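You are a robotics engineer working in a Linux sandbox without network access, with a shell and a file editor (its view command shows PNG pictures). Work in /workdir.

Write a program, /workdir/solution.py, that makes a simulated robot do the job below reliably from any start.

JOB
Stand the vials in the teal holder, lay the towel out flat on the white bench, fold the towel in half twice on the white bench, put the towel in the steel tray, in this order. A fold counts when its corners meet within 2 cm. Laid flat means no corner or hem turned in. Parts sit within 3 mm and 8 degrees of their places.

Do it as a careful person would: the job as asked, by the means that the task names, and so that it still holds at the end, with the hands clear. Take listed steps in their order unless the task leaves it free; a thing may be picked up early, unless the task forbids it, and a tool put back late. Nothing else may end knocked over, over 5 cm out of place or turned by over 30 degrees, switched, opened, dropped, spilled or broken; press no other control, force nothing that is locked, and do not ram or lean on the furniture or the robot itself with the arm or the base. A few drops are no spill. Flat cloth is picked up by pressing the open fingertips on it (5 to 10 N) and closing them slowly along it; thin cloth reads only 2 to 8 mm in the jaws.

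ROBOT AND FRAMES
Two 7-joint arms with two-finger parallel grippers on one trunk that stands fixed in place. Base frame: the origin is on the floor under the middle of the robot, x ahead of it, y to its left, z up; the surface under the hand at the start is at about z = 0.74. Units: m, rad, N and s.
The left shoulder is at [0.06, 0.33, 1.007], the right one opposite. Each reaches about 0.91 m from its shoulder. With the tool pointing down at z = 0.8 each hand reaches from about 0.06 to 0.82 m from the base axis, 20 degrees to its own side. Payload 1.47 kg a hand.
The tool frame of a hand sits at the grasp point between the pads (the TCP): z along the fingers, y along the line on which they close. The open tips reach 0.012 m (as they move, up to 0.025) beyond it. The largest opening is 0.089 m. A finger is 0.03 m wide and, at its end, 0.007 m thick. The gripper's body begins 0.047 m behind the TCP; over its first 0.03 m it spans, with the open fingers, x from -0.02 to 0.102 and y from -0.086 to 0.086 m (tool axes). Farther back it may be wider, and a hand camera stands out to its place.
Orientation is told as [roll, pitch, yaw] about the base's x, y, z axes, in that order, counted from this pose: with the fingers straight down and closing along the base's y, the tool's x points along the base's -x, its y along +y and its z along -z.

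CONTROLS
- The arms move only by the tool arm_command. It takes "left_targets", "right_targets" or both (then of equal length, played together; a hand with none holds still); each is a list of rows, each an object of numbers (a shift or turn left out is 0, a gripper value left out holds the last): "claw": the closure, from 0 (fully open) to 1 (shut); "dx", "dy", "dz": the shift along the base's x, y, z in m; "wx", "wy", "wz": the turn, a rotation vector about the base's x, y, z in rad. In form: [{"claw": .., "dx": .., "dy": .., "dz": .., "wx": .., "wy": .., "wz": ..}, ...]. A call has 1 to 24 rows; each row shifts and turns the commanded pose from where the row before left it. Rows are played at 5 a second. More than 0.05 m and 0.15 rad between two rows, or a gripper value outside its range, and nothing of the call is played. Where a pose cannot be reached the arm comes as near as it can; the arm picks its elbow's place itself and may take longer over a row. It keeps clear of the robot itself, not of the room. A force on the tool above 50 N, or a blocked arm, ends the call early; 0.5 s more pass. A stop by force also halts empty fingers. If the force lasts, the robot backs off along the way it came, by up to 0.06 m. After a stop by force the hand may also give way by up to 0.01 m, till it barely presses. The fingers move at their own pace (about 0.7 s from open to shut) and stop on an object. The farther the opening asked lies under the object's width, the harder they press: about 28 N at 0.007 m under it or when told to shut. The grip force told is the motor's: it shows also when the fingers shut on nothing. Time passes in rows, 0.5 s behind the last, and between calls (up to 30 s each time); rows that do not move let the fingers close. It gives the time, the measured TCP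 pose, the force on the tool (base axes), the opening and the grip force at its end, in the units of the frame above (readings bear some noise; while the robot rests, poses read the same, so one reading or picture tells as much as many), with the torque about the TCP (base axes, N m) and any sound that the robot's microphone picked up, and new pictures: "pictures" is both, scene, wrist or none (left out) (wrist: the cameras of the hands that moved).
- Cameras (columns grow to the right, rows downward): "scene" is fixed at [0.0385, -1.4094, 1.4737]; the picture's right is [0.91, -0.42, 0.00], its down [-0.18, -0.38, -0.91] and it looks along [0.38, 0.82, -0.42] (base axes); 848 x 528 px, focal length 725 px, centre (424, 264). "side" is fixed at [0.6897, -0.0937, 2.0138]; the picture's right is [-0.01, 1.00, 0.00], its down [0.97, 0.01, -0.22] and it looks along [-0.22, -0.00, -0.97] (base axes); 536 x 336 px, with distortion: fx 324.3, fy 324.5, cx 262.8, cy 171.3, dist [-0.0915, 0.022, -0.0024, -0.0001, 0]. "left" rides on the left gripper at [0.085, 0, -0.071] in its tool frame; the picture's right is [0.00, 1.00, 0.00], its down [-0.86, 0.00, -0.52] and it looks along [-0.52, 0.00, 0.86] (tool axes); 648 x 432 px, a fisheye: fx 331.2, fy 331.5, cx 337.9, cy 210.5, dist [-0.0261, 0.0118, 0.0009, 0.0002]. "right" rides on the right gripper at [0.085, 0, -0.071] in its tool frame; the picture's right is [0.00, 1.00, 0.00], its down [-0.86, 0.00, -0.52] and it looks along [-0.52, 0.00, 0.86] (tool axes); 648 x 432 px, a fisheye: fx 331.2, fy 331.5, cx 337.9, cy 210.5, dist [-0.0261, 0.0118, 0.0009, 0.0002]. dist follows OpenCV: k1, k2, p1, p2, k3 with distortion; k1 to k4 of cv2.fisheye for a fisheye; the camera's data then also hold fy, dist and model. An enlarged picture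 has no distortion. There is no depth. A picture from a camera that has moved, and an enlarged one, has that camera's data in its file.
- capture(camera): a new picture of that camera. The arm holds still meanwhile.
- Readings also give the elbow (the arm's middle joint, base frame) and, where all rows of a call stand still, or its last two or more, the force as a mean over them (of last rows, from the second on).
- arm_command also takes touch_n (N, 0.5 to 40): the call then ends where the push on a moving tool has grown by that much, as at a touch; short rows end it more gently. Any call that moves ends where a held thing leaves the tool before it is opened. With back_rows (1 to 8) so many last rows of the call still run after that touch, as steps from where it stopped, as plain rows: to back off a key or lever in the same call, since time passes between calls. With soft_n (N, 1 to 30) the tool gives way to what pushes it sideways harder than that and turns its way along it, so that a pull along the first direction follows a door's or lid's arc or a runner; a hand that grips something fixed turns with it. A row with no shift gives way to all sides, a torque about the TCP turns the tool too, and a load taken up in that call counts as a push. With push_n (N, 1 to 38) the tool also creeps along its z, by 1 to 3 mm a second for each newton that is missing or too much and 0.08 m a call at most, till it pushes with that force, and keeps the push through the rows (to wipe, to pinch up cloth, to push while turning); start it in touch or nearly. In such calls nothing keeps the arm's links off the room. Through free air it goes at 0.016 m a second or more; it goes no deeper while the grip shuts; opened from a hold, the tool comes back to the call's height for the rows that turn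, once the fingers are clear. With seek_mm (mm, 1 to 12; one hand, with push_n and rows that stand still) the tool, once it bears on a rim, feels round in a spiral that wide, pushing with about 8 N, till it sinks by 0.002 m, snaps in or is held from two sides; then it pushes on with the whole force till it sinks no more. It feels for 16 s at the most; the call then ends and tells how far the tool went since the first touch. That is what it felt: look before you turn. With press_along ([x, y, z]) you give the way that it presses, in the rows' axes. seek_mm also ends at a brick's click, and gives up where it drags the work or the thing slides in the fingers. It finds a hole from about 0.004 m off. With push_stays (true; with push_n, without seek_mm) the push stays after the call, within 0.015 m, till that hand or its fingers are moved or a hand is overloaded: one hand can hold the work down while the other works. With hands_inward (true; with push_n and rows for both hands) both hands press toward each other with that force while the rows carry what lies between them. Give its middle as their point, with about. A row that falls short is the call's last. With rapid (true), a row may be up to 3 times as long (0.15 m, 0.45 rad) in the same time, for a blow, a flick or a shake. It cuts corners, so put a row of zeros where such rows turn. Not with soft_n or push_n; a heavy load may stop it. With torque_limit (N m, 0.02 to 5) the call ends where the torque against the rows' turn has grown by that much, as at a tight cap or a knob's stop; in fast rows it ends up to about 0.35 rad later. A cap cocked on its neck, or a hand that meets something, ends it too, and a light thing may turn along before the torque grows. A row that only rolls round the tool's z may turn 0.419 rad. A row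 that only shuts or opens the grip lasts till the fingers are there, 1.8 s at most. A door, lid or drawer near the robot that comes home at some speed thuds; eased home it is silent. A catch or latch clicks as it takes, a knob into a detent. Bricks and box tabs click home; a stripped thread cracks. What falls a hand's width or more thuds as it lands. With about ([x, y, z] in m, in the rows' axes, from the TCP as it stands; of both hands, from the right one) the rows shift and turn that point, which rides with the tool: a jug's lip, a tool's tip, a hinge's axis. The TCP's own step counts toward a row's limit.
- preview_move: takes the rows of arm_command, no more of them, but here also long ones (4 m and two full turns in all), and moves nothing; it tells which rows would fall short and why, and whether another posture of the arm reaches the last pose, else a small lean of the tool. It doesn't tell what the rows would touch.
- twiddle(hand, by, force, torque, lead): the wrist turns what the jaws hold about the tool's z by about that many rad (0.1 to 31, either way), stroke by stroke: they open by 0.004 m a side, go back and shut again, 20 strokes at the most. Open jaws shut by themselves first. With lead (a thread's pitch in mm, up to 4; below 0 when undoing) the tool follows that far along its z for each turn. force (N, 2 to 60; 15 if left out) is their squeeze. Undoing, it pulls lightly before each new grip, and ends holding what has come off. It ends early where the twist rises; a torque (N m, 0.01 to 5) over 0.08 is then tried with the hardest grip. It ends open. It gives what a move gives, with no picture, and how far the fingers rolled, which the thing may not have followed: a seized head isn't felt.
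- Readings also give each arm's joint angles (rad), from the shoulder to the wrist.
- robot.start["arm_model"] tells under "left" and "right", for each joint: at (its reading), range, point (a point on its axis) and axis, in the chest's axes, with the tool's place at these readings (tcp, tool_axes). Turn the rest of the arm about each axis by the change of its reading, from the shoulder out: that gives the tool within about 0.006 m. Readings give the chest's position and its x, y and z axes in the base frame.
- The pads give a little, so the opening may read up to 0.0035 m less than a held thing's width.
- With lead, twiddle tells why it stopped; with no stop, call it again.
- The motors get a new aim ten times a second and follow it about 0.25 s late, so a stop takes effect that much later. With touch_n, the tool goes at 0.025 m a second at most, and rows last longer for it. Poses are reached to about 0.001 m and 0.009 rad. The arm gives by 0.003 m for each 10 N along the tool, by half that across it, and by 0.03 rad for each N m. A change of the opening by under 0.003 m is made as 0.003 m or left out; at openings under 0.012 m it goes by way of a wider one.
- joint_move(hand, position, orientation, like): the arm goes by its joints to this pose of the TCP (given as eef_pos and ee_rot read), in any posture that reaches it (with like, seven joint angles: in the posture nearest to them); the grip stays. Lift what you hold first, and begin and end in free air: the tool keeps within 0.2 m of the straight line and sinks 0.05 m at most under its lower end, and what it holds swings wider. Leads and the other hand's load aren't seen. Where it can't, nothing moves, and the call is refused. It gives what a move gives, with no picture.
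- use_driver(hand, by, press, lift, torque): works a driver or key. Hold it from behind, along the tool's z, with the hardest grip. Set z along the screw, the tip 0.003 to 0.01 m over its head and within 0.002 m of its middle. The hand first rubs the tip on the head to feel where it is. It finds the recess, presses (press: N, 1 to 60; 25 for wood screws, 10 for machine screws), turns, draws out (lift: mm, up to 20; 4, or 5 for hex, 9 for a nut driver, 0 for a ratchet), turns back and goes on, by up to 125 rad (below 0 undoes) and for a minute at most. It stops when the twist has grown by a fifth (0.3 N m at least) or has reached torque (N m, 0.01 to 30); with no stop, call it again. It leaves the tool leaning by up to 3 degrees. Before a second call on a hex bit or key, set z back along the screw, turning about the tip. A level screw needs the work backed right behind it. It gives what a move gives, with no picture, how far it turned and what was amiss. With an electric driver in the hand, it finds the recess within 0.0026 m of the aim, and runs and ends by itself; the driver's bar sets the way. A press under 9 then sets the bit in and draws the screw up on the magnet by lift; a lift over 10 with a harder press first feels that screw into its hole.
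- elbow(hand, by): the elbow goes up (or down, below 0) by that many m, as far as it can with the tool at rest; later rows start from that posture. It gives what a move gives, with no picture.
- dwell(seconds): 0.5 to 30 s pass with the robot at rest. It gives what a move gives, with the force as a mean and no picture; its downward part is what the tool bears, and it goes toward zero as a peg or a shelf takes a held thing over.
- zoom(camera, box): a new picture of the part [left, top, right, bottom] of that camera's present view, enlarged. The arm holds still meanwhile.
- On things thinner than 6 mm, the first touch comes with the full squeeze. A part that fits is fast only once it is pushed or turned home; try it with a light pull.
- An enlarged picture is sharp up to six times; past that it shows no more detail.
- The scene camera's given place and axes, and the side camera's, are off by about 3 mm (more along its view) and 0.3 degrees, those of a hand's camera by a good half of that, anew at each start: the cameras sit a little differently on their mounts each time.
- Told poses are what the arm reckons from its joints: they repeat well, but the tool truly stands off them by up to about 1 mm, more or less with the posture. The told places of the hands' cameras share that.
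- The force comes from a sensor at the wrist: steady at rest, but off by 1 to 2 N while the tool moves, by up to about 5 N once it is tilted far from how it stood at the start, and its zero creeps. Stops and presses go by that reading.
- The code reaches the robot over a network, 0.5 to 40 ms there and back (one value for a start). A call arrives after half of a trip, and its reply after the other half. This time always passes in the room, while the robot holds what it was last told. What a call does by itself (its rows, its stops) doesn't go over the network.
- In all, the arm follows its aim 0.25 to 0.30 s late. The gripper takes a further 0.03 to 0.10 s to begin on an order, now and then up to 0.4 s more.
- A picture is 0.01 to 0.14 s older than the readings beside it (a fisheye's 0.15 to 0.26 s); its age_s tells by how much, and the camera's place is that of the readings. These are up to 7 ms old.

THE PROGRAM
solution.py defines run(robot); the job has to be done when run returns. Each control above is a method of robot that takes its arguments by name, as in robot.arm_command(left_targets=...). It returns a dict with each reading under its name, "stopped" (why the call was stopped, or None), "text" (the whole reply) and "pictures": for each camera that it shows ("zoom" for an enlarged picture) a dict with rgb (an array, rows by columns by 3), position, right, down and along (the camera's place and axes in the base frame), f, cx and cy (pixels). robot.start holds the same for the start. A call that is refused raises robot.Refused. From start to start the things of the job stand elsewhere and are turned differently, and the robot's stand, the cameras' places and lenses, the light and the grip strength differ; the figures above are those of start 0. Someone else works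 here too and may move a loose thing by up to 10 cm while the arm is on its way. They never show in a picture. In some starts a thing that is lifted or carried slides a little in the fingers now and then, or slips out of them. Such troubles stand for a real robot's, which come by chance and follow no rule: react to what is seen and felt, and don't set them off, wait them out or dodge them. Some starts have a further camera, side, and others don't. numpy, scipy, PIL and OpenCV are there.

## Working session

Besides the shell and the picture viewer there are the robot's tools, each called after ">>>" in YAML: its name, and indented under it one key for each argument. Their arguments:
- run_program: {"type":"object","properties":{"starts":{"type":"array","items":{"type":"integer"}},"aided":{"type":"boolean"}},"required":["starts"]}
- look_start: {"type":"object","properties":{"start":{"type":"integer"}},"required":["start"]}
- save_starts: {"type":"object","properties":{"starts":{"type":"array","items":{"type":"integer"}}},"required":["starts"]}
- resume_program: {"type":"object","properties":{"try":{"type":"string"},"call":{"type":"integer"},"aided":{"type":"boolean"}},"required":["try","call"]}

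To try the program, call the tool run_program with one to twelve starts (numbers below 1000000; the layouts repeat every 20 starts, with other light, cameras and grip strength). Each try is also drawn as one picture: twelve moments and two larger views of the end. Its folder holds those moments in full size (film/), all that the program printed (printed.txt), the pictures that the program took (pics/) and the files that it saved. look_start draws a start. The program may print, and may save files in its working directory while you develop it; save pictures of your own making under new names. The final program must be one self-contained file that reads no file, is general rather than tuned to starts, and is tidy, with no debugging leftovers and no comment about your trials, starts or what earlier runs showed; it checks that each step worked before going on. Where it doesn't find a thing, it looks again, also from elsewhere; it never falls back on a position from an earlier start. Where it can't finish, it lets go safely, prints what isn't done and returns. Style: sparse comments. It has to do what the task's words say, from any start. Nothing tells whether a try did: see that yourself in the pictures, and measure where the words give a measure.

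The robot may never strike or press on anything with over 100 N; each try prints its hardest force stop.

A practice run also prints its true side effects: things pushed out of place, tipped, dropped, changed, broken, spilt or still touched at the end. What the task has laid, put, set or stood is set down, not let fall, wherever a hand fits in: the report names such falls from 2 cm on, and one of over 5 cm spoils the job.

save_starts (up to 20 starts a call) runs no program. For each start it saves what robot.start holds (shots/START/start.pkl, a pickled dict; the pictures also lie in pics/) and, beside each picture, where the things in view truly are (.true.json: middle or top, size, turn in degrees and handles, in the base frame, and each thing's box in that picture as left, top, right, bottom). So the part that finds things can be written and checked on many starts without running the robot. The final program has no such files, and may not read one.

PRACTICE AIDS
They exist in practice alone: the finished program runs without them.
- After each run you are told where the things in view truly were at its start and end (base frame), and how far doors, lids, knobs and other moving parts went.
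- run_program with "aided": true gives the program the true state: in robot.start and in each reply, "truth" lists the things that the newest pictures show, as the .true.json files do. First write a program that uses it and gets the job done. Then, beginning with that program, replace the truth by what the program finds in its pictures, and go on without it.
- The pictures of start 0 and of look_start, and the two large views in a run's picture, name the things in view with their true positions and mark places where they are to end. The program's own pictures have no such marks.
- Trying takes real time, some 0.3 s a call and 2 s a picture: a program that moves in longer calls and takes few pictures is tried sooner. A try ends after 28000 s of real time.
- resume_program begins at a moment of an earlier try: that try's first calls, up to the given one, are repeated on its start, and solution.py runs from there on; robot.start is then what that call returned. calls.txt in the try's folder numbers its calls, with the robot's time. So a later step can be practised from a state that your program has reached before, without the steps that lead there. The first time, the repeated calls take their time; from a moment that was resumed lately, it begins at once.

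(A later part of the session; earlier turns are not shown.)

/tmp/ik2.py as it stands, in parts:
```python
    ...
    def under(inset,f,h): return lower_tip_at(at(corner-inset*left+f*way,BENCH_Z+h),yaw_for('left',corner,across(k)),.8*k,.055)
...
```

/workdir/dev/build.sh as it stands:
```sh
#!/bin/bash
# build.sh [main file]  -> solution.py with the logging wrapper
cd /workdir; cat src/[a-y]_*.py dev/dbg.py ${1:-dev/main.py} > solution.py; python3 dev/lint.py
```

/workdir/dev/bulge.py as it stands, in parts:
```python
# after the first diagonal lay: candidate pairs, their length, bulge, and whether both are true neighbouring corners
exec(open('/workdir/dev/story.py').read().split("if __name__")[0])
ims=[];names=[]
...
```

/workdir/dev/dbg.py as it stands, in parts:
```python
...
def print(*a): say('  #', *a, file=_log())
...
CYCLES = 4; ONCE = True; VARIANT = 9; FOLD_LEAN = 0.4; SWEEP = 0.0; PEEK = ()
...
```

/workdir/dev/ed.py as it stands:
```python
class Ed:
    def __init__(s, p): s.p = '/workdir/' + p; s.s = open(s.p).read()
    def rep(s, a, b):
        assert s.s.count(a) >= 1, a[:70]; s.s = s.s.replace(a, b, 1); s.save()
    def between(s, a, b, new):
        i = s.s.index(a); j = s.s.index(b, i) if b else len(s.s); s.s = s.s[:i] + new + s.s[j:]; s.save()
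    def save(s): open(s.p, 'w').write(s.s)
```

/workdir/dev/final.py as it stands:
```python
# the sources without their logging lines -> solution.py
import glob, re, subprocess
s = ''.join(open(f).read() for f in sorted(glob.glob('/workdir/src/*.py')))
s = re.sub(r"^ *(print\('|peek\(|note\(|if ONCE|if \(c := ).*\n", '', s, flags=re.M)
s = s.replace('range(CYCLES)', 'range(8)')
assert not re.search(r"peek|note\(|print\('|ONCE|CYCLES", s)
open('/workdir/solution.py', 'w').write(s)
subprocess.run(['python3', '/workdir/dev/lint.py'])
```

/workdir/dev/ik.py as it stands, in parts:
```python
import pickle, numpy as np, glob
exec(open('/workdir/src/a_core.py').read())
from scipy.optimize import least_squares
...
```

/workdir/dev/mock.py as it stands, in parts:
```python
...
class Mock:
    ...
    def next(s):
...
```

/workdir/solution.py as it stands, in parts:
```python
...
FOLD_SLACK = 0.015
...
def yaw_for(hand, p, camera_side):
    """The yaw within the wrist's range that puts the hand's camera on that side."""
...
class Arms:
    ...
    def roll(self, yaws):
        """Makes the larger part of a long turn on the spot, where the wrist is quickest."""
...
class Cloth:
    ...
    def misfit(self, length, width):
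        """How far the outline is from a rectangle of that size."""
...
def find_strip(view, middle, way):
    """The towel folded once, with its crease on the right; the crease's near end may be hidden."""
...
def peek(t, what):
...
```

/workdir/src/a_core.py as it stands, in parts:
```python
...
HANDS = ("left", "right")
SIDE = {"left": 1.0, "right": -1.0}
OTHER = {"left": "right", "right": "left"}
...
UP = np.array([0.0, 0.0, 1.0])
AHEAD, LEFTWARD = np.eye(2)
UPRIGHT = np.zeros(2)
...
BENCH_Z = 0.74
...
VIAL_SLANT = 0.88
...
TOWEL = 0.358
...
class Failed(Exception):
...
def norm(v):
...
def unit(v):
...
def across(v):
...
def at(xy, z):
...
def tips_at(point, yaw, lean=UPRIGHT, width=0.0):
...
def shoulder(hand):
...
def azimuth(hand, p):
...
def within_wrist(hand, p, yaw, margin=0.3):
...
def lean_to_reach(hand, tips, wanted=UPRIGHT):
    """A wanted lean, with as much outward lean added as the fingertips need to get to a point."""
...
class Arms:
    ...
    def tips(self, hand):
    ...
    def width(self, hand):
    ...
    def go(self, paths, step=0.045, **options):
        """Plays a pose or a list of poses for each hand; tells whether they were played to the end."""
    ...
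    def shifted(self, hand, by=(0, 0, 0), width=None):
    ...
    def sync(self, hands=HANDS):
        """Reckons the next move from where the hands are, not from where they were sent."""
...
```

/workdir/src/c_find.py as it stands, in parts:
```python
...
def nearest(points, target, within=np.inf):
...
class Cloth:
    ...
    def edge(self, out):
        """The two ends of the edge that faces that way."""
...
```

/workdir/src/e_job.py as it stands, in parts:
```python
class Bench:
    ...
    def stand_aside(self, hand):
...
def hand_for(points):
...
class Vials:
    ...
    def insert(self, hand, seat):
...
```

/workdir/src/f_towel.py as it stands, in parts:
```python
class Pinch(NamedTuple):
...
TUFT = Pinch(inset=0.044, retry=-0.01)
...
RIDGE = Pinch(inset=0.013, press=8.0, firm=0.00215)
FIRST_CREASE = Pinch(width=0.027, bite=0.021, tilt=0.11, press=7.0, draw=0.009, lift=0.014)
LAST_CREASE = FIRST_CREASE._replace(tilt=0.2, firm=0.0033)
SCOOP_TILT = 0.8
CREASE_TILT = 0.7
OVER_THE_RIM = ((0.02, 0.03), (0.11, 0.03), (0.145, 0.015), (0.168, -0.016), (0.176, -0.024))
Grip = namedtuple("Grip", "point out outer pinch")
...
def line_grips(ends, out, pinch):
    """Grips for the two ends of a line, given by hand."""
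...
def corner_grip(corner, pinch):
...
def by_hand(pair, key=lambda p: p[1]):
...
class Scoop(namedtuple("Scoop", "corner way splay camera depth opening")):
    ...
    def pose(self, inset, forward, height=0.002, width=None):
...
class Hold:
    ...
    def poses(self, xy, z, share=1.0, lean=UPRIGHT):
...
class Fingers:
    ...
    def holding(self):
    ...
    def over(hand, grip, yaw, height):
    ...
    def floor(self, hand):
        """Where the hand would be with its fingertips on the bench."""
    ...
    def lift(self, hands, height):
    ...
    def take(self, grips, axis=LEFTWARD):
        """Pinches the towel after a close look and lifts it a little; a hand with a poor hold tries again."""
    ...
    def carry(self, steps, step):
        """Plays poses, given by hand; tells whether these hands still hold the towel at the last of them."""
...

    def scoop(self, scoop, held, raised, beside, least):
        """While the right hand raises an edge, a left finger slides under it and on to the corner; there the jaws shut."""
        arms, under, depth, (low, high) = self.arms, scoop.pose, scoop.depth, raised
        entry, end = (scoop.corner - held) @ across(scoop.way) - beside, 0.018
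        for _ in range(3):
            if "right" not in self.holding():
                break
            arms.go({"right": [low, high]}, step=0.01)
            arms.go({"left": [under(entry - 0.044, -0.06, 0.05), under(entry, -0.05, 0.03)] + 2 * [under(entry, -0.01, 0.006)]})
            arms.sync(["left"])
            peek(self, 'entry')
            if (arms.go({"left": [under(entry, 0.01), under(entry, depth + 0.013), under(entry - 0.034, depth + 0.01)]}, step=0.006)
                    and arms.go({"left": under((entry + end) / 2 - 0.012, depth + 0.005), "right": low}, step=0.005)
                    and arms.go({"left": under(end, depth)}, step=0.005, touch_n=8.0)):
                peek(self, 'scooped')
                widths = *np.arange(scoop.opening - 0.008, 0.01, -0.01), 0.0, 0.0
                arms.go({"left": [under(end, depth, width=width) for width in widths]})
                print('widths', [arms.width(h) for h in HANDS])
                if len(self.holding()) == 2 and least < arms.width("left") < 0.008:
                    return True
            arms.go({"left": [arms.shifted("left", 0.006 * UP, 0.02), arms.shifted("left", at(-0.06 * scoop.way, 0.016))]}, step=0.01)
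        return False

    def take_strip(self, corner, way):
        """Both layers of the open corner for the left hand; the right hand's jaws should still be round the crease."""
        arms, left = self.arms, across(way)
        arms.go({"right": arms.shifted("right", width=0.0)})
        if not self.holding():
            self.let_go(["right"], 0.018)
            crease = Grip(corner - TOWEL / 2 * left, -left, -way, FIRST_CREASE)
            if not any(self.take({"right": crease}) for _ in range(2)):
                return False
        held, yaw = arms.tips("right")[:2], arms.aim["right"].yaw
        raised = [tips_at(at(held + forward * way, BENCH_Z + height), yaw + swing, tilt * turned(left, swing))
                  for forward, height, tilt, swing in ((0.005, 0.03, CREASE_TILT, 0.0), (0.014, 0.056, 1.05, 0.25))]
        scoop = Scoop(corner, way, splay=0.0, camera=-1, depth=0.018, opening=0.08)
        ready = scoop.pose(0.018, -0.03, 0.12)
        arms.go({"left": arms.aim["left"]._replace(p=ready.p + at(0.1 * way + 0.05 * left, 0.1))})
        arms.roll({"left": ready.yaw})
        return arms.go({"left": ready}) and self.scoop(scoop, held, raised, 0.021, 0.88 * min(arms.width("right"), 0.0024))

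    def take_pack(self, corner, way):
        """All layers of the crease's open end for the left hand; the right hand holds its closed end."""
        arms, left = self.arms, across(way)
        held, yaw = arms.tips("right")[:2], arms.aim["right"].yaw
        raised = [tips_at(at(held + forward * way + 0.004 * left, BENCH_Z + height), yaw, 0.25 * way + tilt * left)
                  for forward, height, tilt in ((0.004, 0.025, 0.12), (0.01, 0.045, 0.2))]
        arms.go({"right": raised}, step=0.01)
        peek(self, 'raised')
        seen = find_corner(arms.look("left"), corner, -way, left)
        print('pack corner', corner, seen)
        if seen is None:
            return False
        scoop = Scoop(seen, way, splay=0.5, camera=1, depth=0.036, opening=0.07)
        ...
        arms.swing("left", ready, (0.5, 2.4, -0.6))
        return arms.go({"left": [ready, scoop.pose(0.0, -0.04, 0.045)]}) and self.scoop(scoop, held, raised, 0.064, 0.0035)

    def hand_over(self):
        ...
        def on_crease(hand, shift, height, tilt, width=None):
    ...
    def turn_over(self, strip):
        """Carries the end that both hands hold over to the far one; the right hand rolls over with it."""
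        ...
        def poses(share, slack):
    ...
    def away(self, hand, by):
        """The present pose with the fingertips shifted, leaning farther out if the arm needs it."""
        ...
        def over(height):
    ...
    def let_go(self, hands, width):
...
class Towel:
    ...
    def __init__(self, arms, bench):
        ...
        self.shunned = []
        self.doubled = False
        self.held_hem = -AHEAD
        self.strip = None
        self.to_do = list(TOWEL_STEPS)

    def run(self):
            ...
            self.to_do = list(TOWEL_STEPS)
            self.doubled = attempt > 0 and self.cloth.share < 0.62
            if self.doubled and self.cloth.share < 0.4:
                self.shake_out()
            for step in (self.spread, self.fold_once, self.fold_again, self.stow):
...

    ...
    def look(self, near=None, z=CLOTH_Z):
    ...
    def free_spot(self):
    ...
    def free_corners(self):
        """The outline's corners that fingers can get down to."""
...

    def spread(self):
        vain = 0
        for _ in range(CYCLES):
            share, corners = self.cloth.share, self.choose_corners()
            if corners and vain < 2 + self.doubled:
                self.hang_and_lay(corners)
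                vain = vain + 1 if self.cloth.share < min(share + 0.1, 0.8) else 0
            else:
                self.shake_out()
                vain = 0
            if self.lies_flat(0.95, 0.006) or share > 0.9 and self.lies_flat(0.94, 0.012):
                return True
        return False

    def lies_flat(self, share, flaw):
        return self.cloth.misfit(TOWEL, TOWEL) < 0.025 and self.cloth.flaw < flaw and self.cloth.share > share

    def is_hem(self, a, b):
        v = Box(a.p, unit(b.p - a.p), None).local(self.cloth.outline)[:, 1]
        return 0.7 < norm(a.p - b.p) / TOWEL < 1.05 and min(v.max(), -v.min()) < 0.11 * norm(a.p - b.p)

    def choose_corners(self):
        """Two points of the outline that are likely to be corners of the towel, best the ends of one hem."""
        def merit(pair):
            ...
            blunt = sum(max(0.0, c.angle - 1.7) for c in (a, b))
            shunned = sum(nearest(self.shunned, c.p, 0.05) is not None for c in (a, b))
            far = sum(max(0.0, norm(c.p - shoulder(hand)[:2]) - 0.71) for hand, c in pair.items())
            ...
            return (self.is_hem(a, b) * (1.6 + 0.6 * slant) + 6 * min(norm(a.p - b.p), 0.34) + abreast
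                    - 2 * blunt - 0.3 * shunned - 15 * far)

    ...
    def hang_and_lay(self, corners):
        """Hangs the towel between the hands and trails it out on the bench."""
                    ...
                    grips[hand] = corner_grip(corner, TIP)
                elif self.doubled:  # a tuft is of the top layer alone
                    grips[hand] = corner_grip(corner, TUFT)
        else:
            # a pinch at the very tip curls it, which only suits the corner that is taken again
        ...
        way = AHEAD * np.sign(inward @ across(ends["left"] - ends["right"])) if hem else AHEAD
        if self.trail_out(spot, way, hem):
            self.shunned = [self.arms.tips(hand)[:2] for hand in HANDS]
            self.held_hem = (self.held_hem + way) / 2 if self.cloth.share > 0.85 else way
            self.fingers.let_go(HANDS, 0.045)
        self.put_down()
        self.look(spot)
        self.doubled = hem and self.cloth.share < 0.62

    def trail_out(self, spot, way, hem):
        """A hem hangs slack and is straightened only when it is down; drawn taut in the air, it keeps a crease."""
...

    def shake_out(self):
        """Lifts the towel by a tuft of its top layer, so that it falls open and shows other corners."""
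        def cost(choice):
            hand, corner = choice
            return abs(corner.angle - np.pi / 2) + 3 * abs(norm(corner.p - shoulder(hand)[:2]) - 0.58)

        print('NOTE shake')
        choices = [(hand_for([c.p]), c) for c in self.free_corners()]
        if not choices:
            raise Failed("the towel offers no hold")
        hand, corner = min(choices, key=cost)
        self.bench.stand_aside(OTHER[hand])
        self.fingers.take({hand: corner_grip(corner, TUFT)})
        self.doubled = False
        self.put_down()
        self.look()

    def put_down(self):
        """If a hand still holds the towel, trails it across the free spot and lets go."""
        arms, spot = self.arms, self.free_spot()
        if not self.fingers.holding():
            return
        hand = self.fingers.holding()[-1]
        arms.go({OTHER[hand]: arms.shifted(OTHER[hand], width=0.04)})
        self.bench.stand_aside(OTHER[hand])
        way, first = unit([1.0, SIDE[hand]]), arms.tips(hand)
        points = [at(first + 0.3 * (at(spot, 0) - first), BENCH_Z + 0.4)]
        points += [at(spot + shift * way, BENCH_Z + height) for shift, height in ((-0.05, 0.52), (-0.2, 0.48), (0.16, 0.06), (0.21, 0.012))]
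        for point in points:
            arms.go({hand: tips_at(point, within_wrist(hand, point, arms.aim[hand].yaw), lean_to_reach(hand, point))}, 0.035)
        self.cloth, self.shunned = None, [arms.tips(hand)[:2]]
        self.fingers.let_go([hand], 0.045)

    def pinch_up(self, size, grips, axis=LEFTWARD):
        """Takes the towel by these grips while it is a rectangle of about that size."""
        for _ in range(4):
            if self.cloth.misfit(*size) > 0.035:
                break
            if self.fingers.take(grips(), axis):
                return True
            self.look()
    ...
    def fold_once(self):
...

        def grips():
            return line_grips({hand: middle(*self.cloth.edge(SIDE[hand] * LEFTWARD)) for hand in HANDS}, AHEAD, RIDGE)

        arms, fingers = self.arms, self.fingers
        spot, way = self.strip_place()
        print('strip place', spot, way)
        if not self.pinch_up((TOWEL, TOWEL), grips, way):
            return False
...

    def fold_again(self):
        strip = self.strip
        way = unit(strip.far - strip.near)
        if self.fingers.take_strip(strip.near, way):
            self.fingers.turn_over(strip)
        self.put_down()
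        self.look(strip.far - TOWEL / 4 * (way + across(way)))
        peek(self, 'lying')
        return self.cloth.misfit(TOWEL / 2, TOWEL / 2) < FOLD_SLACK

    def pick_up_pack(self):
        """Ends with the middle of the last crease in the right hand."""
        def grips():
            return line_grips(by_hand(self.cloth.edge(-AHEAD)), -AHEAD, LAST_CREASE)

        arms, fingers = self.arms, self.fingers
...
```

```bash
cd /workdir; cp -r src old/src107; cat > /tmp/e.py <<'E'
import sys; sys.path.insert(0,'/workdir/dev')
from ed import Ed
e=Ed('src/f_towel.py')
e.between("FIRST_CREASE = Pinch", "SCOOP_TILT = ", '''FIRST_CREASE = Pinch(width=0.027, bite=0.021, tilt=0.11, press=7.0, draw=0.009, lift=0.014)
LAST_CREASE = FIRST_CREASE._replace(width=0.04, tilt=0.09, draw=0.008, firm=0.0033)
SHARP_CREASE = FIRST_CREASE._replace(tilt=0.2, firm=0.0033)
''')
# scoop
e.rep("def scoop(self, scoop, held, raised, beside, least):","def scoop(self, scoop, held, raised, beside, thickness):")
e.rep("least < arms.width(\"left\") < 0.008:","min(thickness) < arms.width(\"left\") < max(thickness):")
e.rep('''            arms.go({"left": [arms.shifted("left", 0.006 * UP, 0.02), arms.shifted("left", at(-0.06 * scoop.way, 0.016))]}, step=0.01)
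''','''            opened = arms.shifted("left", 0.006 * UP, max(0.02, arms.width("left")))
            arms.go({"left": [opened, arms.shifted("left", at(-0.06 * scoop.way, 0.016))]}, step=0.01)
''')
e.rep('''        return arms.go({"left": ready}) and self.scoop(scoop, held, raised, 0.021, 0.88 * min(arms.width("right"), 0.0024))
''','''        two_layers = 0.88 * min(arms.width("right"), 0.0024), 0.008
        return arms.go({"left": ready}) and self.scoop(scoop, held, raised, 0.021, two_layers)
''')
e.rep('''        arms, left = self.arms, across(way)
        held, yaw = arms.tips("right")[:2], arms.aim["right"].yaw
        raised = [tips_at(at(held + forward * way + 0.004''','''        arms, left = self.arms, across(way)
        self.lift(["right"], 0.035)
        held, yaw = arms.tips("right")[:2], arms.aim["right"].yaw
        raised = [tips_at(at(held + forward * way + 0.004''')
e.rep('''        return arms.go({"left": [ready, scoop.pose(0.0, -0.04, 0.045)]}) and self.scoop(scoop, held, raised, 0.064, 0.0035)
''','''        return (arms.go({"left": [ready, scoop.pose(0.0, -0.04, 0.045)]})
                and self.scoop(scoop, held, raised, 0.068, (0.0035, 0.0115)))
''')
# state
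e.rep("        self.doubled = False\n        self.held_hem","        self.heaped = True\n        self.held_hem")
e.rep('''            self.doubled = attempt > 0 and self.cloth.share < 0.62
            if self.doubled and self.cloth.share < 0.4:
''','''            if attempt and not self.lies_open():
''')
e.between("    def spread(self):","    def lies_flat",'''    def spread(self):
        """A heap is hung by its ends and laid as a triangle; the triangle, hung by a hem, falls open."""
        vain = 0
        for _ in range(CYCLES):
            share, corners = self.cloth.share, self.choose_corners()
            if corners and vain < 4:
                vain += 2 if self.is_hem(*corners.values()) and not self.lies_open() else 1
                self.hang_and_lay(corners)
            else:
                vain = 0
                self.shake_out()
            if self.cloth.share > min(share + 0.15, 0.8) and self.lies_open():
                vain = 0
            if self.lies_flat(0.95, 0.006) or share > 0.9 and self.lies_flat(0.94, 0.012):
                return True
        return False

    def lies_open(self):
        return self.cloth.share > 0.6

''')
e.rep('''        return 0.7 < norm(a.p - b.p) / TOWEL < 1.05 and min(v.max(), -v.min()) < 0.11 * norm(a.p - b.p)
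''','''        straight = min(v.max(), -v.min()) < 0.11 * norm(a.p - b.p)
        return straight and 0.7 < norm(a.p - b.p) / TOWEL < 1.05 and (self.lies_open() or not self.heaped)
''')
e.rep("- 2 * blunt - 0.3 * shunned - 15 * far)","- 2 * blunt - (1.0 if self.lies_open() else 0.3) * shunned - 15 * far)")
e.rep('''                elif self.doubled:  # a tuft is of the top layer alone
                    grips[hand] = corner_grip(corner, TUFT)
''','')
e.rep('''        if self.trail_out(spot, way, hem):
            self.shunned = [self.arms.tips(hand)[:2] for hand in HANDS]
            self.held_hem = (self.held_hem + way) / 2 if self.cloth.share > 0.85 else way
            self.fingers.let_go(HANDS, 0.045)
        self.put_down()
        self.look(spot)
        self.doubled = hem and self.cloth.share < 0.62
''','''        self.heaped = False
        self.held_hem = (self.held_hem + way) / 2 if self.cloth.share > 0.85 else way
        if self.trail_out(spot, way, hem):
            self.fingers.let_go(HANDS, 0.045)
        self.shunned = [self.arms.tips(hand)[:2] for hand in HANDS]
        self.put_down()
        self.look(spot)
''')
e.between("    def shake_out(self):","    def pinch_up",'''    def shake_out(self):
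        """Lifts the towel by one tuft, so that it falls open and shows other corners."""
        def cost(choice):
            hand, corner = choice
            reach = norm(corner.p - shoulder(hand)[:2])
            return abs(corner.angle - np.pi / 2) + 3 * abs(reach - 0.58) + self.is_shunned(corner)

        print('NOTE shake')
        choices = [(hand_for([c.p]), c) for c in self.free_corners()]
        if not choices:
            raise Failed("the towel offers no hold")
        hand, corner = min(choices, key=cost)
        self.shunned = [corner.p]
        self.bench.stand_aside(OTHER[hand])
        if self.fingers.take({hand: corner_grip(corner, TUFT)}):
            self.trail_alone(hand)
        self.look()

    def put_down(self):
        """Sets down what a hand still holds."""
        arms, hands = self.arms, self.fingers.holding()
        if any(arms.tips(hand)[2] > BENCH_Z + 0.065 for hand in hands):
            self.trail_alone(hands[-1])
        elif hands:
            arms.sync(hands)
            arms.go({hand: arms.aim[hand]._replace(p=self.fingers.floor(hand) + 0.012 * UP) for hand in hands}, touch_n=5.0)
            self.fingers.let_go(hands, 0.03)

    def trail_alone(self, hand):
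        """Hangs the towel from one hand and trails it across the free spot."""
        arms, spot = self.arms, self.free_spot()
        arms.go({OTHER[hand]: arms.shifted(OTHER[hand], width=0.04)})
        self.bench.stand_aside(OTHER[hand])
        way, first = unit([1.0, SIDE[hand]]), arms.tips(hand)
        knots = ((-0.05, 0.52), (-0.2, 0.48), (0.16, 0.06), (0.21, 0.012))
        points = [at(first + 0.3 * (at(spot, 0) - first), BENCH_Z + 0.4)]
        for point in points + [at(spot + shift * way, BENCH_Z + height) for shift, height in knots]:
            arms.go({hand: tips_at(point, within_wrist(hand, point, arms.aim[hand].yaw), lean_to_reach(hand, point))}, 0.035)
        self.cloth, self.shunned, self.heaped = None, [arms.tips(hand)[:2]], True
        self.fingers.let_go([hand], 0.045)

''')
e.rep('''    def choose_corners(self):''','''    def is_shunned(self, corner):
        return nearest(self.shunned, corner.p, 0.05) is not None

    def choose_corners(self):''')
e.rep("sum(nearest(self.shunned, c.p, 0.05) is not None for c in (a, b))","sum(map(self.is_shunned, (a, b)))")
e.rep('''        def grips():
            return line_grips(by_hand(self.cloth.edge(-AHEAD)), -AHEAD, LAST_CREASE)

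        arms, fingers = self.arms, self.fingers
        for _ in range(3):
            if not self.pinch_up((TOWEL / 2, TOWEL / 2), lambda: {"right": grips()["right"]}):
''','''        def grips(pinch=LAST_CREASE):
            return line_grips(by_hand(self.cloth.edge(-AHEAD)), -AHEAD, pinch)

        arms, fingers = self.arms, self.fingers
        pinches = itertools.chain([LAST_CREASE], itertools.repeat(SHARP_CREASE))
        for _ in range(3):
            if not self.pinch_up((TOWEL / 2, TOWEL / 2), lambda: {"right": grips(next(pinches))["right"]}):
''')
E
python3 /tmp/e.py; cat dev/mock.py | head -80; cat src/e_job.py
```

```text
# kinematic mock with a painted towel, for catching crashes
import sys, pickle, os; sys.path.insert(0, '/workdir'); os.chdir('/tmp')
from solution import *
import solution as S
class Mock:
    class Refused(Exception): pass
    def __init__(s, n, drop=None):
        s.start = pickle.load(open('/workdir/shots/%d/start.pkl' % n, 'rb')); s.s = {k: v for k, v in s.start.items() if k not in ('pictures', 'truth')}
        s.o = np.array({0: (0, 0), 1: (0, .1), 4: (.1, 0), 11: (.15, .05), 19: (.05, .15)}[n]); s.n = 0; s.drop = drop
        s.shape = np.array([[.423, .067], [.6, .195], [.496, .336], [.42, .19]]) + s.o; s.stage = 0; s.high = False; s.maxlean = 0
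    def reply(s): return dict(s.s, stopped=None, text='', pictures={})
    def dwell(s, **k): return s.reply()
    def joint_move(s, hand, position, orientation, like):
        s.s[hand + '_eef_pos'] = position; s.s[hand + '_ee_rot'] = orientation; s.s[hand + '_joint angles'] = list(like); return s.reply()
    def arm_command(s, **k):
        s.n += 1
        for h in HANDS:
            rows = k.get(h + '_targets', []); assert len(rows) <= 24
            for r in rows:
                d = np.array([r['dx'], r['dy'], r['dz']]); w = np.array([r['wx'], r['wy'], r['wz']])
                assert norm(d) <= .05 and (norm(w) <= .15 or norm(d) < 1e-9), (d, w)
                p0 = np.array(s.s[h + '_eef_pos']); p = p0 + d; s.s[h + '_eef_pos'] = p.tolist()
                s.s[h + '_ee_rot'] = (Rotation.from_rotvec(w) * Rotation.from_euler('xyz', s.s[h + '_ee_rot'])).as_euler('xyz').tolist()
                j = list(s.s[h + '_joint angles']); j[6] += SIDE[h] * (w[2] - azimuth(h, p) + azimuth(h, p0)); s.s[h + '_joint angles'] = j
                if 'claw' in r:
                    was = s.s[h + '_grip_width']; s.s[h + '_grip_width'] = max(0.004, (1 - r['claw']) * .089)
                    if was < .005 and r['claw'] < 1 and s.high and p[2] < .8: s.next(); s.high = False
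                if s.s[h + '_grip_width'] == .004 and p[2] > .85: s.high = True
                s.s[h + '_force'] = [0, 0, 8.0 * (p[2] < .769)]
        if s.drop and s.n >= s.drop and s.high: s.s['left_grip_width'] = 0.0; s.drop = None; s.stage = -1
        return s.reply()
    def next(s):
        s.stage += 1; c = np.array([max(.5, .4 + s.o[0]), s.o[1] - .08]); R = lambda c, a, b: Box(c, along(0.02), np.array([a, b])).corners()
        s.shape = [c + np.array([[-.15, -.15], [.04, -.04], [.15, .15], [-.04, .04]]), c + np.array([[.13, -.24], [.13, .24], [-.14, 0]]), R(c, .179, .179), R(s.t.strip_place()[0], .179, .09), R(c, .09, .09), R(s.o + [.427, -.415], .09, .09)][min(s.stage, 5)]
    def capture(s, camera):
        p = dict(s.start['pictures'][camera])
        if camera in HANDS:
            R = Rotation.from_euler('xyz', s.s[camera + '_ee_rot']).as_matrix() @ FINGERS_DOWN
            p.update(position=s.s[camera + '_eef_pos'] + R @ [.085, 0, -.071], right=R @ [0, 1, 0], down=R @ unit([-.86, 0, -.52]), along=R @ unit([-.52, 0, .86]))
            v = View(p); im = np.full((432, 648, 3), 200, np.uint8)
            for poly, z, col in ((s.shape, .742, (50, 125, 100)), (Box(s.o + [.284, -.415], along(np.pi / 2), HOLDER_HALF).corners(), .763, (70, 150, 165)), (Box(s.o + [.284, -.415], along(np.pi / 2), HOLDER_HALF).corners(), .745, (70, 150, 165))):
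                q = np.concatenate([np.linspace(a, b, 30) for a, b in zip(poly, np.roll(poly, -1, 0))])
                cv2.fillPoly(im, [np.int32(np.clip(v.project(np.c_[q, np.full(len(q), z)]), -2000, 2000) * 16)], col, shift=4)
            p['rgb'] = im
        return dict(pictures={camera: p})
    def zoom(s, **k): return dict(pictures={'zoom': s.start['pictures']['scene']})
def towel(n, drop=None, variant=1):
    m = Mock(n, drop); S.VARIANT = 9; S.ONCE = False
    r, a, b, t = setup(m, *m.o); t.cloth = None; m.t = t
    try: t.run(); say(n, drop, 'done', m.n)
    except Failed as e: say(n, drop, 'failed', e)
if __name__ == '__main__':
    for n, d, v in ((0, None, 0), (11, None, 1), (4, None, 2), (19, 10, 1), (1, 60, 1)): towel(n, d, v)


class Bench:
    """What the hands' cameras have seen of the workplace."""

    def __init__(self, arms):
        self.arms = arms
        self.views = []
        self.holder = self.tray = self.rack = self.clutter = None

    @staticmethod
    def lookout(hand, xy):
        p = at(xy, LOOK_Z)
        yaw = SIDE[hand] * max(0.0, SIDE[hand] * azimuth(hand, p) + 0.3)
        return Pose(p, yaw, -0.15 * along(yaw), 0.016)

    def surveys(self):
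        """Yields both hands' views from one lookout after another."""
        for x, y in ((0.30, 0.22), (0.48, 0.16), (0.42, 0.45)):
            self.arms.park({hand: self.lookout(hand, (x, SIDE[hand] * y)) for hand in HANDS})
            self.views = [self.arms.look(hand) for hand in HANDS]
            self.note_holder(self.views)
            yield self.views

    def stand_aside(self, hand):
        self.arms.park({hand: self.lookout(hand, (0.38, SIDE[hand] * 0.62))})

    def note_holder(self, views):
        found = {view: find_holder(view) for view in views}
        views = [view for view in views if found[view]]
        if views:
            view = steepest(views, found[views[0]].centre)
            self.holder, self.tray = found[view], find_tray(view, found[view], self.tray)
        return bool(views)

    def furniture(self):
        return [box for box in (self.tray, self.holder, self.rack) if box]

    def clearance(self, *obstacles):
        """For each point of the plan, half the side of the largest free square round it."""
        blocked = find_clutter(self.views) if self.clutter is None else self.clutter.copy()
        for box in self.furniture() + list(obstacles):
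            blocked |= box.gap(PLAN) < 0
        return cv2.distanceTransform(np.uint8(~blocked), cv2.DIST_C, 3) * CELL

    def free_spot(self, room, near, *obstacles):
        score = 4 * np.minimum(self.clearance(*obstacles), room) - np.linalg.norm(PLAN - near, axis=2)
        return PLAN.reshape(-1, 2)[score.argmax()]


def hand_for(points):
    return min(HANDS, key=lambda hand: max(norm(p - shoulder(hand)[:2]) for p in points))


class Vials:
    """Takes the vials to the holder one by one."""

    def __init__(self, arms, bench):
        self.arms, self.bench = arms, bench
        self.total = 0
        self.housed = []
        self.foot = None
        self.to_do = ["stand the vials in the holder", *TOWEL_STEPS]

    def run(self):
        for _ in range(9):
            loose, holes = self.take_stock()
            print('stock', loose, holes, len(self.housed))
            if len(self.housed) >= max(self.total, 1) and not (loose and holes):
                return
            if not loose or not holes:
                raise Failed("the holder shows no free hole" if loose else "a vial is nowhere to be seen")
            if any(self.bench.rack.gap(cap) > 0 and self.stand_up(cap) for cap in loose):
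                continue
            loose.sort(key=lambda cap: norm(cap - self.bench.holder.centre))
            holes.sort(key=lambda hole: -norm(hole - loose[0]))
            hand = hand_for(loose + holes)
            self.bench.stand_aside(OTHER[hand])
            for i, (cap, hole) in enumerate(zip(loose, holes)):
                foot_z = self.clear_height(cap, hole, loose[i + 1:] + self.housed)
                if not (self.pick(hand, cap, foot_z) and self.place(hand, hole, foot_z)):
                    self.put_down(hand)
                    break
        raise Failed("the vials would not all go into the holder")

    def give_up(self):
        for hand in filter(self.holding, HANDS):
            self.put_down(hand)

    def take_stock(self):
        """The vials outside the holder, and its free holes."""
        bench = self.bench
        for views in bench.surveys():
            if bench.holder is None:
                continue
            seen = sorted(((norm(cap - view.origin[:2]), cap) for view in views for cap in find_caps(view)), key=lambda s: s[0])
            caps = []
            for _, cap in seen:
                if nearest(caps, cap, 0.03) is None:
                    caps.append(cap)
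            loose = [cap for cap in caps if bench.holder.gap(cap) > -0.005]
            self.housed = [cap for cap in caps if bench.holder.gap(cap) <= -0.005]
            holes = find_holes(steepest(views, bench.holder.centre), bench.holder.centre)
            if caps and bool(loose) == bool(holes) and len(caps) >= self.total:
                break
        if bench.holder is None:
            raise Failed("the teal holder is nowhere to be seen")
        if bench.rack is None and loose:
            bench.rack = Box(np.mean(loose, 0), box_round(loose).axis if len(loose) > 1 else LEFTWARD, RACK_HALF)
        self.total = self.total or len(caps)
        return loose, holes

    def clear_height(self, start, end, caps):
        """How high the vial's foot has to travel to pass over what is on the way."""
        way = Box((start + end) / 2, unit(end - start), np.array([norm(end - start) / 2, 0.03]))
        cells = grid(*way, 0.005)
        towel = any(view.sample(view.green, cells, TRAY_RIM_Z).mean() > 0.003 for view in self.bench.views)
        return CAP_TOP_Z + 0.03 if towel or any(way.gap(cap) < 0 for cap in caps) else TRAY_RIM_Z + 0.012

    def free_spot(self):
        cloth = find_towel(self.bench.views)
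        return self.bench.free_spot(0.15, [0.43, 0.0], *([cloth.box] if cloth else []))

    def holding(self, hand):
        return 0.008 < self.arms.width(hand) < 0.018 and self.arms.state[hand + "_grip_force"] > 4

    def foot_at(self, xy, z, yaw, lean):
        return Pose(at(xy, z) - tool_axes(yaw, lean) @ self.foot, yaw, lean)

    def grasp(self, hand, foot):
        """Shuts the jaws and notes where the vial's foot is in the tool's frame."""
        arms = self.arms
        arms.go({hand: arms.shifted(hand, width=0.0)})
        self.foot = arms.axes(hand).T @ (foot - arms.position(hand)) * [1, 0, 1]
        return self.holding(hand)

    def release(self, hand):
        self.arms.go({hand: self.arms.shifted(hand, width=VIAL_OPEN)})
        self.arms.go({hand: self.arms.shifted(hand, 0.06 * UP)}, step=0.02)

    def pick(self, hand, cap, foot_z):
        arms, bench = self.arms, self.bench
        top = CAP_TOP_Z if min(bench.rack.gap(cap), bench.tray.gap(cap)) < 0 else BENCH_Z + VIAL_LENGTH
        side = bench.rack.axis * np.sign(bench.rack.axis @ (cap - shoulder(hand)[:2]))
        yaw = yaw_for(hand, cap, side)
        for lean in np.arange(0.0, 0.6, 0.05)[:, None] * side:
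            hover = tips_at(at(cap, top + 0.05), yaw, lean, VIAL_OPEN)
            if stretch(hand, hover) < STRETCH_LIMIT:
                break
        if not arms.travel(hand, [hover._replace(p=hover.p - at(0.04 * side, -0.03)), hover]):
            return False
        cap = nearest(find_caps(arms.look(hand), top), cap, 0.02)
        print('cap', cap, lean)
        if cap is None:
            return False
        arms.sync([hand])
        arms.go({hand: [tips_at(at(cap + 0.01 * lean, z), yaw, lean, 2 * CAP_RADIUS)._replace(width=VIAL_OPEN)
                        for z in (top + 0.015, top - CAP_GRIP)]}, step=0.02)
        if self.grasp(hand, at(cap, top - VIAL_LENGTH)):
            arms.go({hand: arms.shifted(hand, (foot_z - top + VIAL_LENGTH) * UP)}, step=0.012)
        return self.holding(hand)

    def place(self, hand, hole, foot_z):
        """Sights the hole from just beyond it; if the holder has moved, backs off for a wider view."""
        arms, held = self.arms, self.arms.aim[hand]
        yaw = min((yaw_for(hand, hole, s * self.bench.holder.axis) for s in (1, -1)), key=lambda y: abs(y - held.yaw))
        lean, past = turned(held.lean, yaw - held.yaw), 0.02
        for _ in range(4):
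            hover = self.foot_at(hole + past * along(yaw), foot_z, yaw, lean)
            arms.rise(hover.p[2], [hand])
            if not (arms.travel(hand, [hover], 0.035) and self.holding(hand)):
                break
            found = nearest(find_holes(arms.look(hand), hole, 0.13), hole)
            print('hole', found)
            if found is not None and past > 0 and norm(found - hole) < 0.015:
                return self.insert(hand, self.foot_at(found, CAP_TOP_Z - VIAL_LENGTH, yaw, lean))
            hole, past = (hole, -0.08) if found is None else (found, 0.02)
            foot_z = CAP_TOP_Z + 0.015
        return False

    def insert(self, hand, seat):
        def above(height):
            return seat._replace(p=seat.p + height * UP)

        def short():
            return arms.position(hand)[2] - seat.p[2]

        arms = self.arms
        arms.sync([hand])
        if not arms.travel(hand, [above(short()), above(0.036)], 0.02):
            return False
        arms.sync([hand])
        for _ in range(3):
            arms.go({hand: [above(min(0.03, short())), above(0.001)]}, step=0.003, touch_n=5.0)
            print('short', arms.position(hand) - seat.p)
            if short() < 0.008:
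                break
        else:
            arms.go({hand: [arms.aim[hand]] * 2}, push_n=6.0, seek_mm=5.0, press_along=[0, 0, -1])
        if short() > 0.014:
            return False
        self.release(hand)
        return True

    def put_down(self, hand):
        """Stands a vial that is still in the hand on the bench."""
        arms = self.arms
        if self.holding(hand):
            spot, (_, yaw, lean, _) = self.free_spot(), arms.aim[hand]
            hover = self.foot_at(spot, CAP_TOP_Z + 0.03, yaw, lean)
            arms.rise(hover.p[2], [hand])
            arms.travel(hand, [hover, self.foot_at(spot, BENCH_Z + 0.02, yaw, lean)], 0.03)
            arms.sync([hand])
            arms.go({hand: self.foot_at(spot, BENCH_Z - 0.004, yaw, lean)}, step=0.002, touch_n=2.5)
        self.release(hand)

    def stand_up(self, near):
        """If the vial there has fallen, lays it where there is room, takes it aslant and tips it upright."""
        def over(cap, way, height, slant=0.0, width=None):
            return tips_over(cap, height, yaw_for(hand, cap, way), slant * way, 2 * CAP_RADIUS)._replace(width=width)

        arms, spot = self.arms, self.free_spot()
        hand = hand_for([near, spot])
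        self.bench.stand_aside(OTHER[hand])
        views = []
        for shift in (0.08, -0.04):
            arms.park({hand: over(near + shift * AHEAD, SIDE[hand] * LEFTWARD, 0.15, width=0.026)})
            views.append(arms.look(hand))
        fallen = find_fallen(views, near)
        print('fallen', fallen)
        if fallen is None:
            return False
        arms.roll({hand: over(*fallen, 0.1).yaw})
        arms.travel(hand, [over(*fallen, 0.12), over(*fallen, 0.07)])
        arms.sync([hand])
        arms.go({hand: [over(*fallen, 0.05), over(*fallen, 0.001)]}, step=0.005, touch_n=5.0)
        if self.grasp(hand, at(fallen[0], BENCH_Z)):
            way = SIDE[hand] * across(along(azimuth(hand, spot)))
            arms.rise(TRAVEL_Z + 0.02, [hand])
            arms.roll({hand: over(spot, way, 0.1).yaw})
            if arms.travel(hand, [over(spot, way, 0.11), over(spot, way, 0.012)], 0.03) and self.holding(hand):
                arms.sync([hand])
                arms.go({hand: over(spot, way, 0.001)}, step=0.003)
                arms.go({hand: arms.shifted(hand, width=0.022)})
                arms.go({hand: [over(spot + 0.012 * slant * way, way, 0.003, slant) for slant in np.linspace(0.0, VIAL_SLANT, 8)]})
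                arms.go({hand: over(spot + 0.012 * way, way, 0.0, VIAL_SLANT)}, step=0.001, touch_n=3.0)
                if self.grasp(hand, at(spot + (VIAL_LENGTH - 0.008) * way, LYING_Z - 0.002)):
                    arms.go({hand: [over(spot, way, 0.03, VIAL_SLANT), over(spot, way, 0.13, VIAL_SLANT - 1.53)]}, step=0.02)
        self.put_down(hand)
        return True
```

```bash
cd /workdir; cat > /tmp/e.py <<'E'
import sys; sys.path.insert(0,'/workdir/dev')
from ed import Ed
e=Ed('src/f_towel.py')
e.between("    def fold_again(self):","    def pick_up_pack",'''    def fold_again(self):
        """Turns the near end over onto the far one; tries anew while the first fold is unspoilt."""
        strip = self.strip
        for _ in range(3):
            way = unit(strip.far - strip.near)
            if self.fingers.take_strip(strip.near, way):
                self.fingers.turn_over(strip)
            self.put_down()
            self.look(strip.far - TOWEL / 4 * (way + across(way)))
            peek(self, 'lying')
            if not (strip := find_strip(self.cloth.views[0], self.cloth.box.centre, way)):
                break
        return self.cloth.misfit(TOWEL / 2, TOWEL / 2) < FOLD_SLACK

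''')
e.rep('''            crease = Grip(corner - TOWEL / 2 * left, -left, -way, FIRST_CREASE)
''','''            crease = Grip(corner - TOWEL / 2 * left, -left, -way, FIRST_CREASE)
            arms.roll({"right": yaw_for("right", crease.point, way)})
''')
E
python3 /tmp/e.py; dev/build.sh dev/main_all.py; timeout 500 python3 dev/mock.py; python3 dev/final.py; awk 'length>130{print FILENAME": "FNR": "length}' solution.py; wc -l solution.py
```

```text
unused shot
0 None failed the towel did not come to lie as it should
11 None failed the towel did not come to lie as it should
4 None failed the towel did not come to lie as it should
19 10 failed the towel did not come to lie as it should
1 60 failed the towel did not come to lie as it should
solution.py: 283: 136
solution.py: 871: 131
solution.py: 1102: 132
solution.py: 1160: 137
solution.py: 1164: 146
solution.py: 1179: 136
solution.py: 1193: 141
solution.py: 1361: 134
1534 solution.py
```

```bash
cd /workdir; grep -E '==|NOTE|cloth share|strip' /tmp/log.txt | head -30 | cut -c1-200; cat dev/lint.py; sed -n '283p;871p;1102p;1160p;1164p;1179p;1193p;1361p' solution.py
```

```text
  # cloth share 0.196 whole 1 ragged 0.040 sides [0.125 0.142 0.169 0.182] missing [0.006 0.009 0.002 0.004] quad [[0.496, 0.34], [0.43, 0.235], [0.464, 0.097], [0.603, 0.193]]
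  # == spread
  # NOTE diag
  # cloth share 0.520 whole 1 ragged 0.033 sides [0.155 0.256 0.345 0.256] missing [0.086 0.019 0.    0.006] quad [[0.393, 0.068], [0.393, -0.086], [0.631, -0.18], [0.631, 0.165]]
  # NOTE hem
  # cloth share 1.013 whole 1 ragged 0.002 sides [0.361 0.36  0.36  0.36 ] missing [0.002 0.002 0.002 0.002] quad [[0.677, 0.103], [0.316, 0.096], [0.324, -0.263], [0.684, -0.257]]
  # == fold_once
  # strip place [0.49 0.01] [1. 0.]
  # strip [array([0.3085, 0.098 ]), array([0.669 , 0.1045]), array([ 0.6715, -0.0775])]
  # == fold_again
  # cloth share 0.259 whole 1 ragged 0.002 sides [0.181 0.182 0.185 0.182] missing [0.002 0.002 0.003 0.003] quad [[0.407, 0.008], [0.411, -0.172], [0.593, -0.17], [0.589, 0.014]]
  # strip [None, None, None]
  # == stow
  # cloth share 0.252 whole 1 ragged 0.001 sides [0.179 0.18  0.181 0.179] missing [0.002 0.002 0.002 0.003] quad [[0.408, 0.008], [0.411, -0.17], [0.591, -0.168], [0.586, 0.013]]
  # NOTE shake
  # cloth share 0.264 whole 1 ragged 0.003 sides [0.187 0.186 0.181 0.183] missing [0.004 0.004 0.002 0.002] quad [[0.333, -0.324], [0.336, -0.511], [0.522, -0.504], [0.516, -0.323]]
  # == spread
  # NOTE diag
  # cloth share 0.263 whole 1 ragged 0.002 sides [0.187 0.186 0.18  0.182] missing [0.002 0.005 0.001 0.003] quad [[0.333, -0.324], [0.336, -0.511], [0.522, -0.503], [0.515, -0.323]]
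  # NOTE diag
  # cloth share 0.263 whole 1 ragged 0.002 sides [0.187 0.186 0.18  0.182] missing [0.002 0.005 0.001 0.003] quad [[0.333, -0.324], [0.336, -0.511], [0.522, -0.503], [0.515, -0.323]]
  # NOTE diag
  # cloth share 0.263 whole 1 ragged 0.002 sides [0.187 0.186 0.18  0.182] missing [0.002 0.005 0.001 0.003] quad [[0.333, -0.324], [0.336, -0.511], [0.522, -0.503], [0.515, -0.323]]
  # NOTE diag
  # cloth share 0.263 whole 1 ragged 0.002 sides [0.187 0.186 0.18  0.182] missing [0.002 0.005 0.001 0.003] quad [[0.333, -0.324], [0.336, -0.511], [0.522, -0.503], [0.515, -0.323]]
  # NOTE shake
  # cloth share 0.263 whole 1 ragged 0.002 sides [0.187 0.186 0.18  0.182] missing [0.002 0.005 0.001 0.003] quad [[0.333, -0.324], [0.336, -0.511], [0.522, -0.503], [0.515, -0.323]]
  # == spread
  # NOTE diag
  # cloth share 0.263 whole 1 ragged 0.002 sides [0.187 0.186 0.18  0.182] missing [0.002 0.005 0.001 0.003] quad [[0.333, -0.324], [0.336, -0.511], [0.522, -0.503], [0.515, -0.323]]
# undefined globals, unknown method names, unused definitions
import sys, dis, builtins, re, types; sys.path.insert(0, '/workdir'); sys.dont_write_bytecode = True
import solution
src = open('/workdir/solution.py').read()
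def walk(c):
    for i in dis.get_instructions(c):
        if i.opname == 'LOAD_GLOBAL' and not hasattr(solution, i.argval) and not hasattr(builtins, i.argval): print('UNDEFINED', i.argval, c.co_name)
    for k in c.co_consts:
        if isinstance(k, types.CodeType): walk(k)
walk(compile(src, 's', 'exec'))
for n in set(re.findall(r'(?:self|arms|bench|fingers|cloth)\.(\w+)', src)):
    if not re.search(r'def %s\b|\.%s\b[^=\n]*=|"[^"\n]*\b%s\b' % (n, n, n), src): print('UNKNOWN attr', n)
for n in re.findall(r'^\s*def (\w+)', src, re.M) + re.findall(r'^([A-Z_]+) =', src, re.M):
    if len(re.findall(r'\b%s\b' % n, src)) < 2 and not n.startswith('__') and n not in ('setup',): print('unused', n)
            self.go({hand: pose._replace(lean=UPRIGHT, yaw=self.aim[hand].yaw + azimuth(hand, pose.p) - azimuth(hand, self.aim[hand].p))
                arms.go({hand: [over(spot + 0.012 * slant * way, way, 0.003, slant) for slant in np.linspace(0.0, VIAL_SLANT, 8)]})
            if (arms.go({"left": [under(entry, 0.01), under(entry, depth + 0.013), under(entry - 0.034, depth + 0.01)]}, step=0.006)
        if not self.carry([{"left": on_crease("left", apart - 0.002, 0.05, -0.35), "right": on_crease("right", 0.0, 0.063, 0.1)}], 0.01):
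            arms.go({"right": [on_crease("right", apart - 0.07, height, 0.1, width) for width in (0.05, 0.05, 0.03, 0.015, 0.0, 0.0)]}, step=0.01)
            ends = {"left": at(crease - 0.032 * way + apart * left, BENCH_Z + 0.02), "right": at(crease - 0.008 * way, BENCH_Z + 0.014)}
            arms.go({hand: [arms.shifted(hand, width=width)] + [self.away(hand, at(k * off, z)) for k, z in ((0, 0), (1, 0.01), (1.5, 0.07))]
        down = [hold.poses(start + t * (end - start), BENCH_Z + height) for t, height in ((0.0, top - BENCH_Z), (0.4, 0.2), *landing)]
```

```bash
cd /workdir; cat > /tmp/e.py <<'E'
import sys; sys.path.insert(0,'/workdir/dev')
from ed import Ed
e=Ed('src/a_core.py')
e.rep('''            self.go({hand: pose._replace(lean=UPRIGHT, yaw=self.aim[hand].yaw + azimuth(hand, pose.p) - azimuth(hand, self.aim[hand].p))
                     if hand in far else pose for hand, pose in poses.items()})
''','''            swept = {hand: azimuth(hand, pose.p) - azimuth(hand, self.aim[hand].p) for hand, pose in far.items()}
            self.go(poses | {hand: far[hand]._replace(lean=UPRIGHT, yaw=self.aim[hand].yaw + swept[hand]) for hand in far})
''')
e=Ed('src/e_job.py')
e.rep('''                arms.go({hand: [over(spot + 0.012 * slant * way, way, 0.003, slant) for slant in np.linspace(0.0, VIAL_SLANT, 8)]})
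''','''                slants = np.linspace(0.0, VIAL_SLANT, 8)
                arms.go({hand: [over(spot + 0.012 * slant * way, way, 0.003, slant) for slant in slants]})
''')
e=Ed('src/f_towel.py')
e.rep('''            if (arms.go({"left": [under(entry, 0.01), under(entry, depth + 0.013), under(entry - 0.034, depth + 0.01)]}, step=0.006)
''','''            way_in = [under(entry, 0.01), under(entry, depth + 0.013), under(entry - 0.034, depth + 0.01)]
            if (arms.go({"left": way_in}, step=0.006)
''')
e.rep('''        if not self.carry([{"left": on_crease("left", apart - 0.002, 0.05, -0.35), "right": on_crease("right", 0.0, 0.063, 0.1)}], 0.01):
''','''        upright = {"left": on_crease("left", apart - 0.002, 0.05, -0.35), "right": on_crease("right", 0.0, 0.063, 0.1)}
        if not self.carry([upright], 0.01):
''')
e.rep('''            arms.go({"right": [on_crease("right", apart - 0.07, height, 0.1, width) for width in (0.05, 0.05, 0.03, 0.015, 0.0, 0.0)]}, step=0.01)
''','''            widths = 0.05, 0.05, 0.03, 0.015, 0.0, 0.0
            arms.go({"right": [on_crease("right", apart - 0.07, height, 0.1, width) for width in widths]}, step=0.01)
''')
e.rep('''BENCH_Z + 0.02), "right": at(crease''','''BENCH_Z + 0.02),
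                    "right": at(crease''')
e.rep('''            arms.go({hand: [arms.shifted(hand, width=width)] + [self.away(hand, at(k * off, z)) for k, z in ((0, 0), (1, 0.01), (1.5, 0.07))]
''','''            way_out = (0.0, 0.0), (1.0, 0.01), (1.5, 0.07)
            arms.go({hand: [arms.shifted(hand, width=width)] + [self.away(hand, at(k * off, z)) for k, z in way_out]
''')
e.rep('''        down = [hold.poses(start + t * (end - start), BENCH_Z + height) for t, height in ((0.0, top - BENCH_Z), (0.4, 0.2), *landing)]
''','''        knots = (0.0, top - BENCH_Z), (0.4, 0.2), *landing
        down = [hold.poses(start + t * (end - start), BENCH_Z + height) for t, height in knots]
''')
E
python3 /tmp/e.py; python3 --version; dev/build.sh dev/main_all.py; sed -i 's/for n, d, v in ((0, None, 0), (11, None, 1), (4, None, 2), (19, 10, 1), (1, 60, 1))/for n, d, v in ((11, None, 1), (19, 10, 1), (1, 60, 1))/' dev/mock.py; timeout 500 python3 dev/mock.py; python3 dev/final.py; cp -r src old/src108
```

```text
Python 3.13.15
unused shot
11 None failed the towel did not come to lie as it should
19 10 failed the towel did not come to lie as it should
1 60 failed the towel did not come to lie as it should
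```

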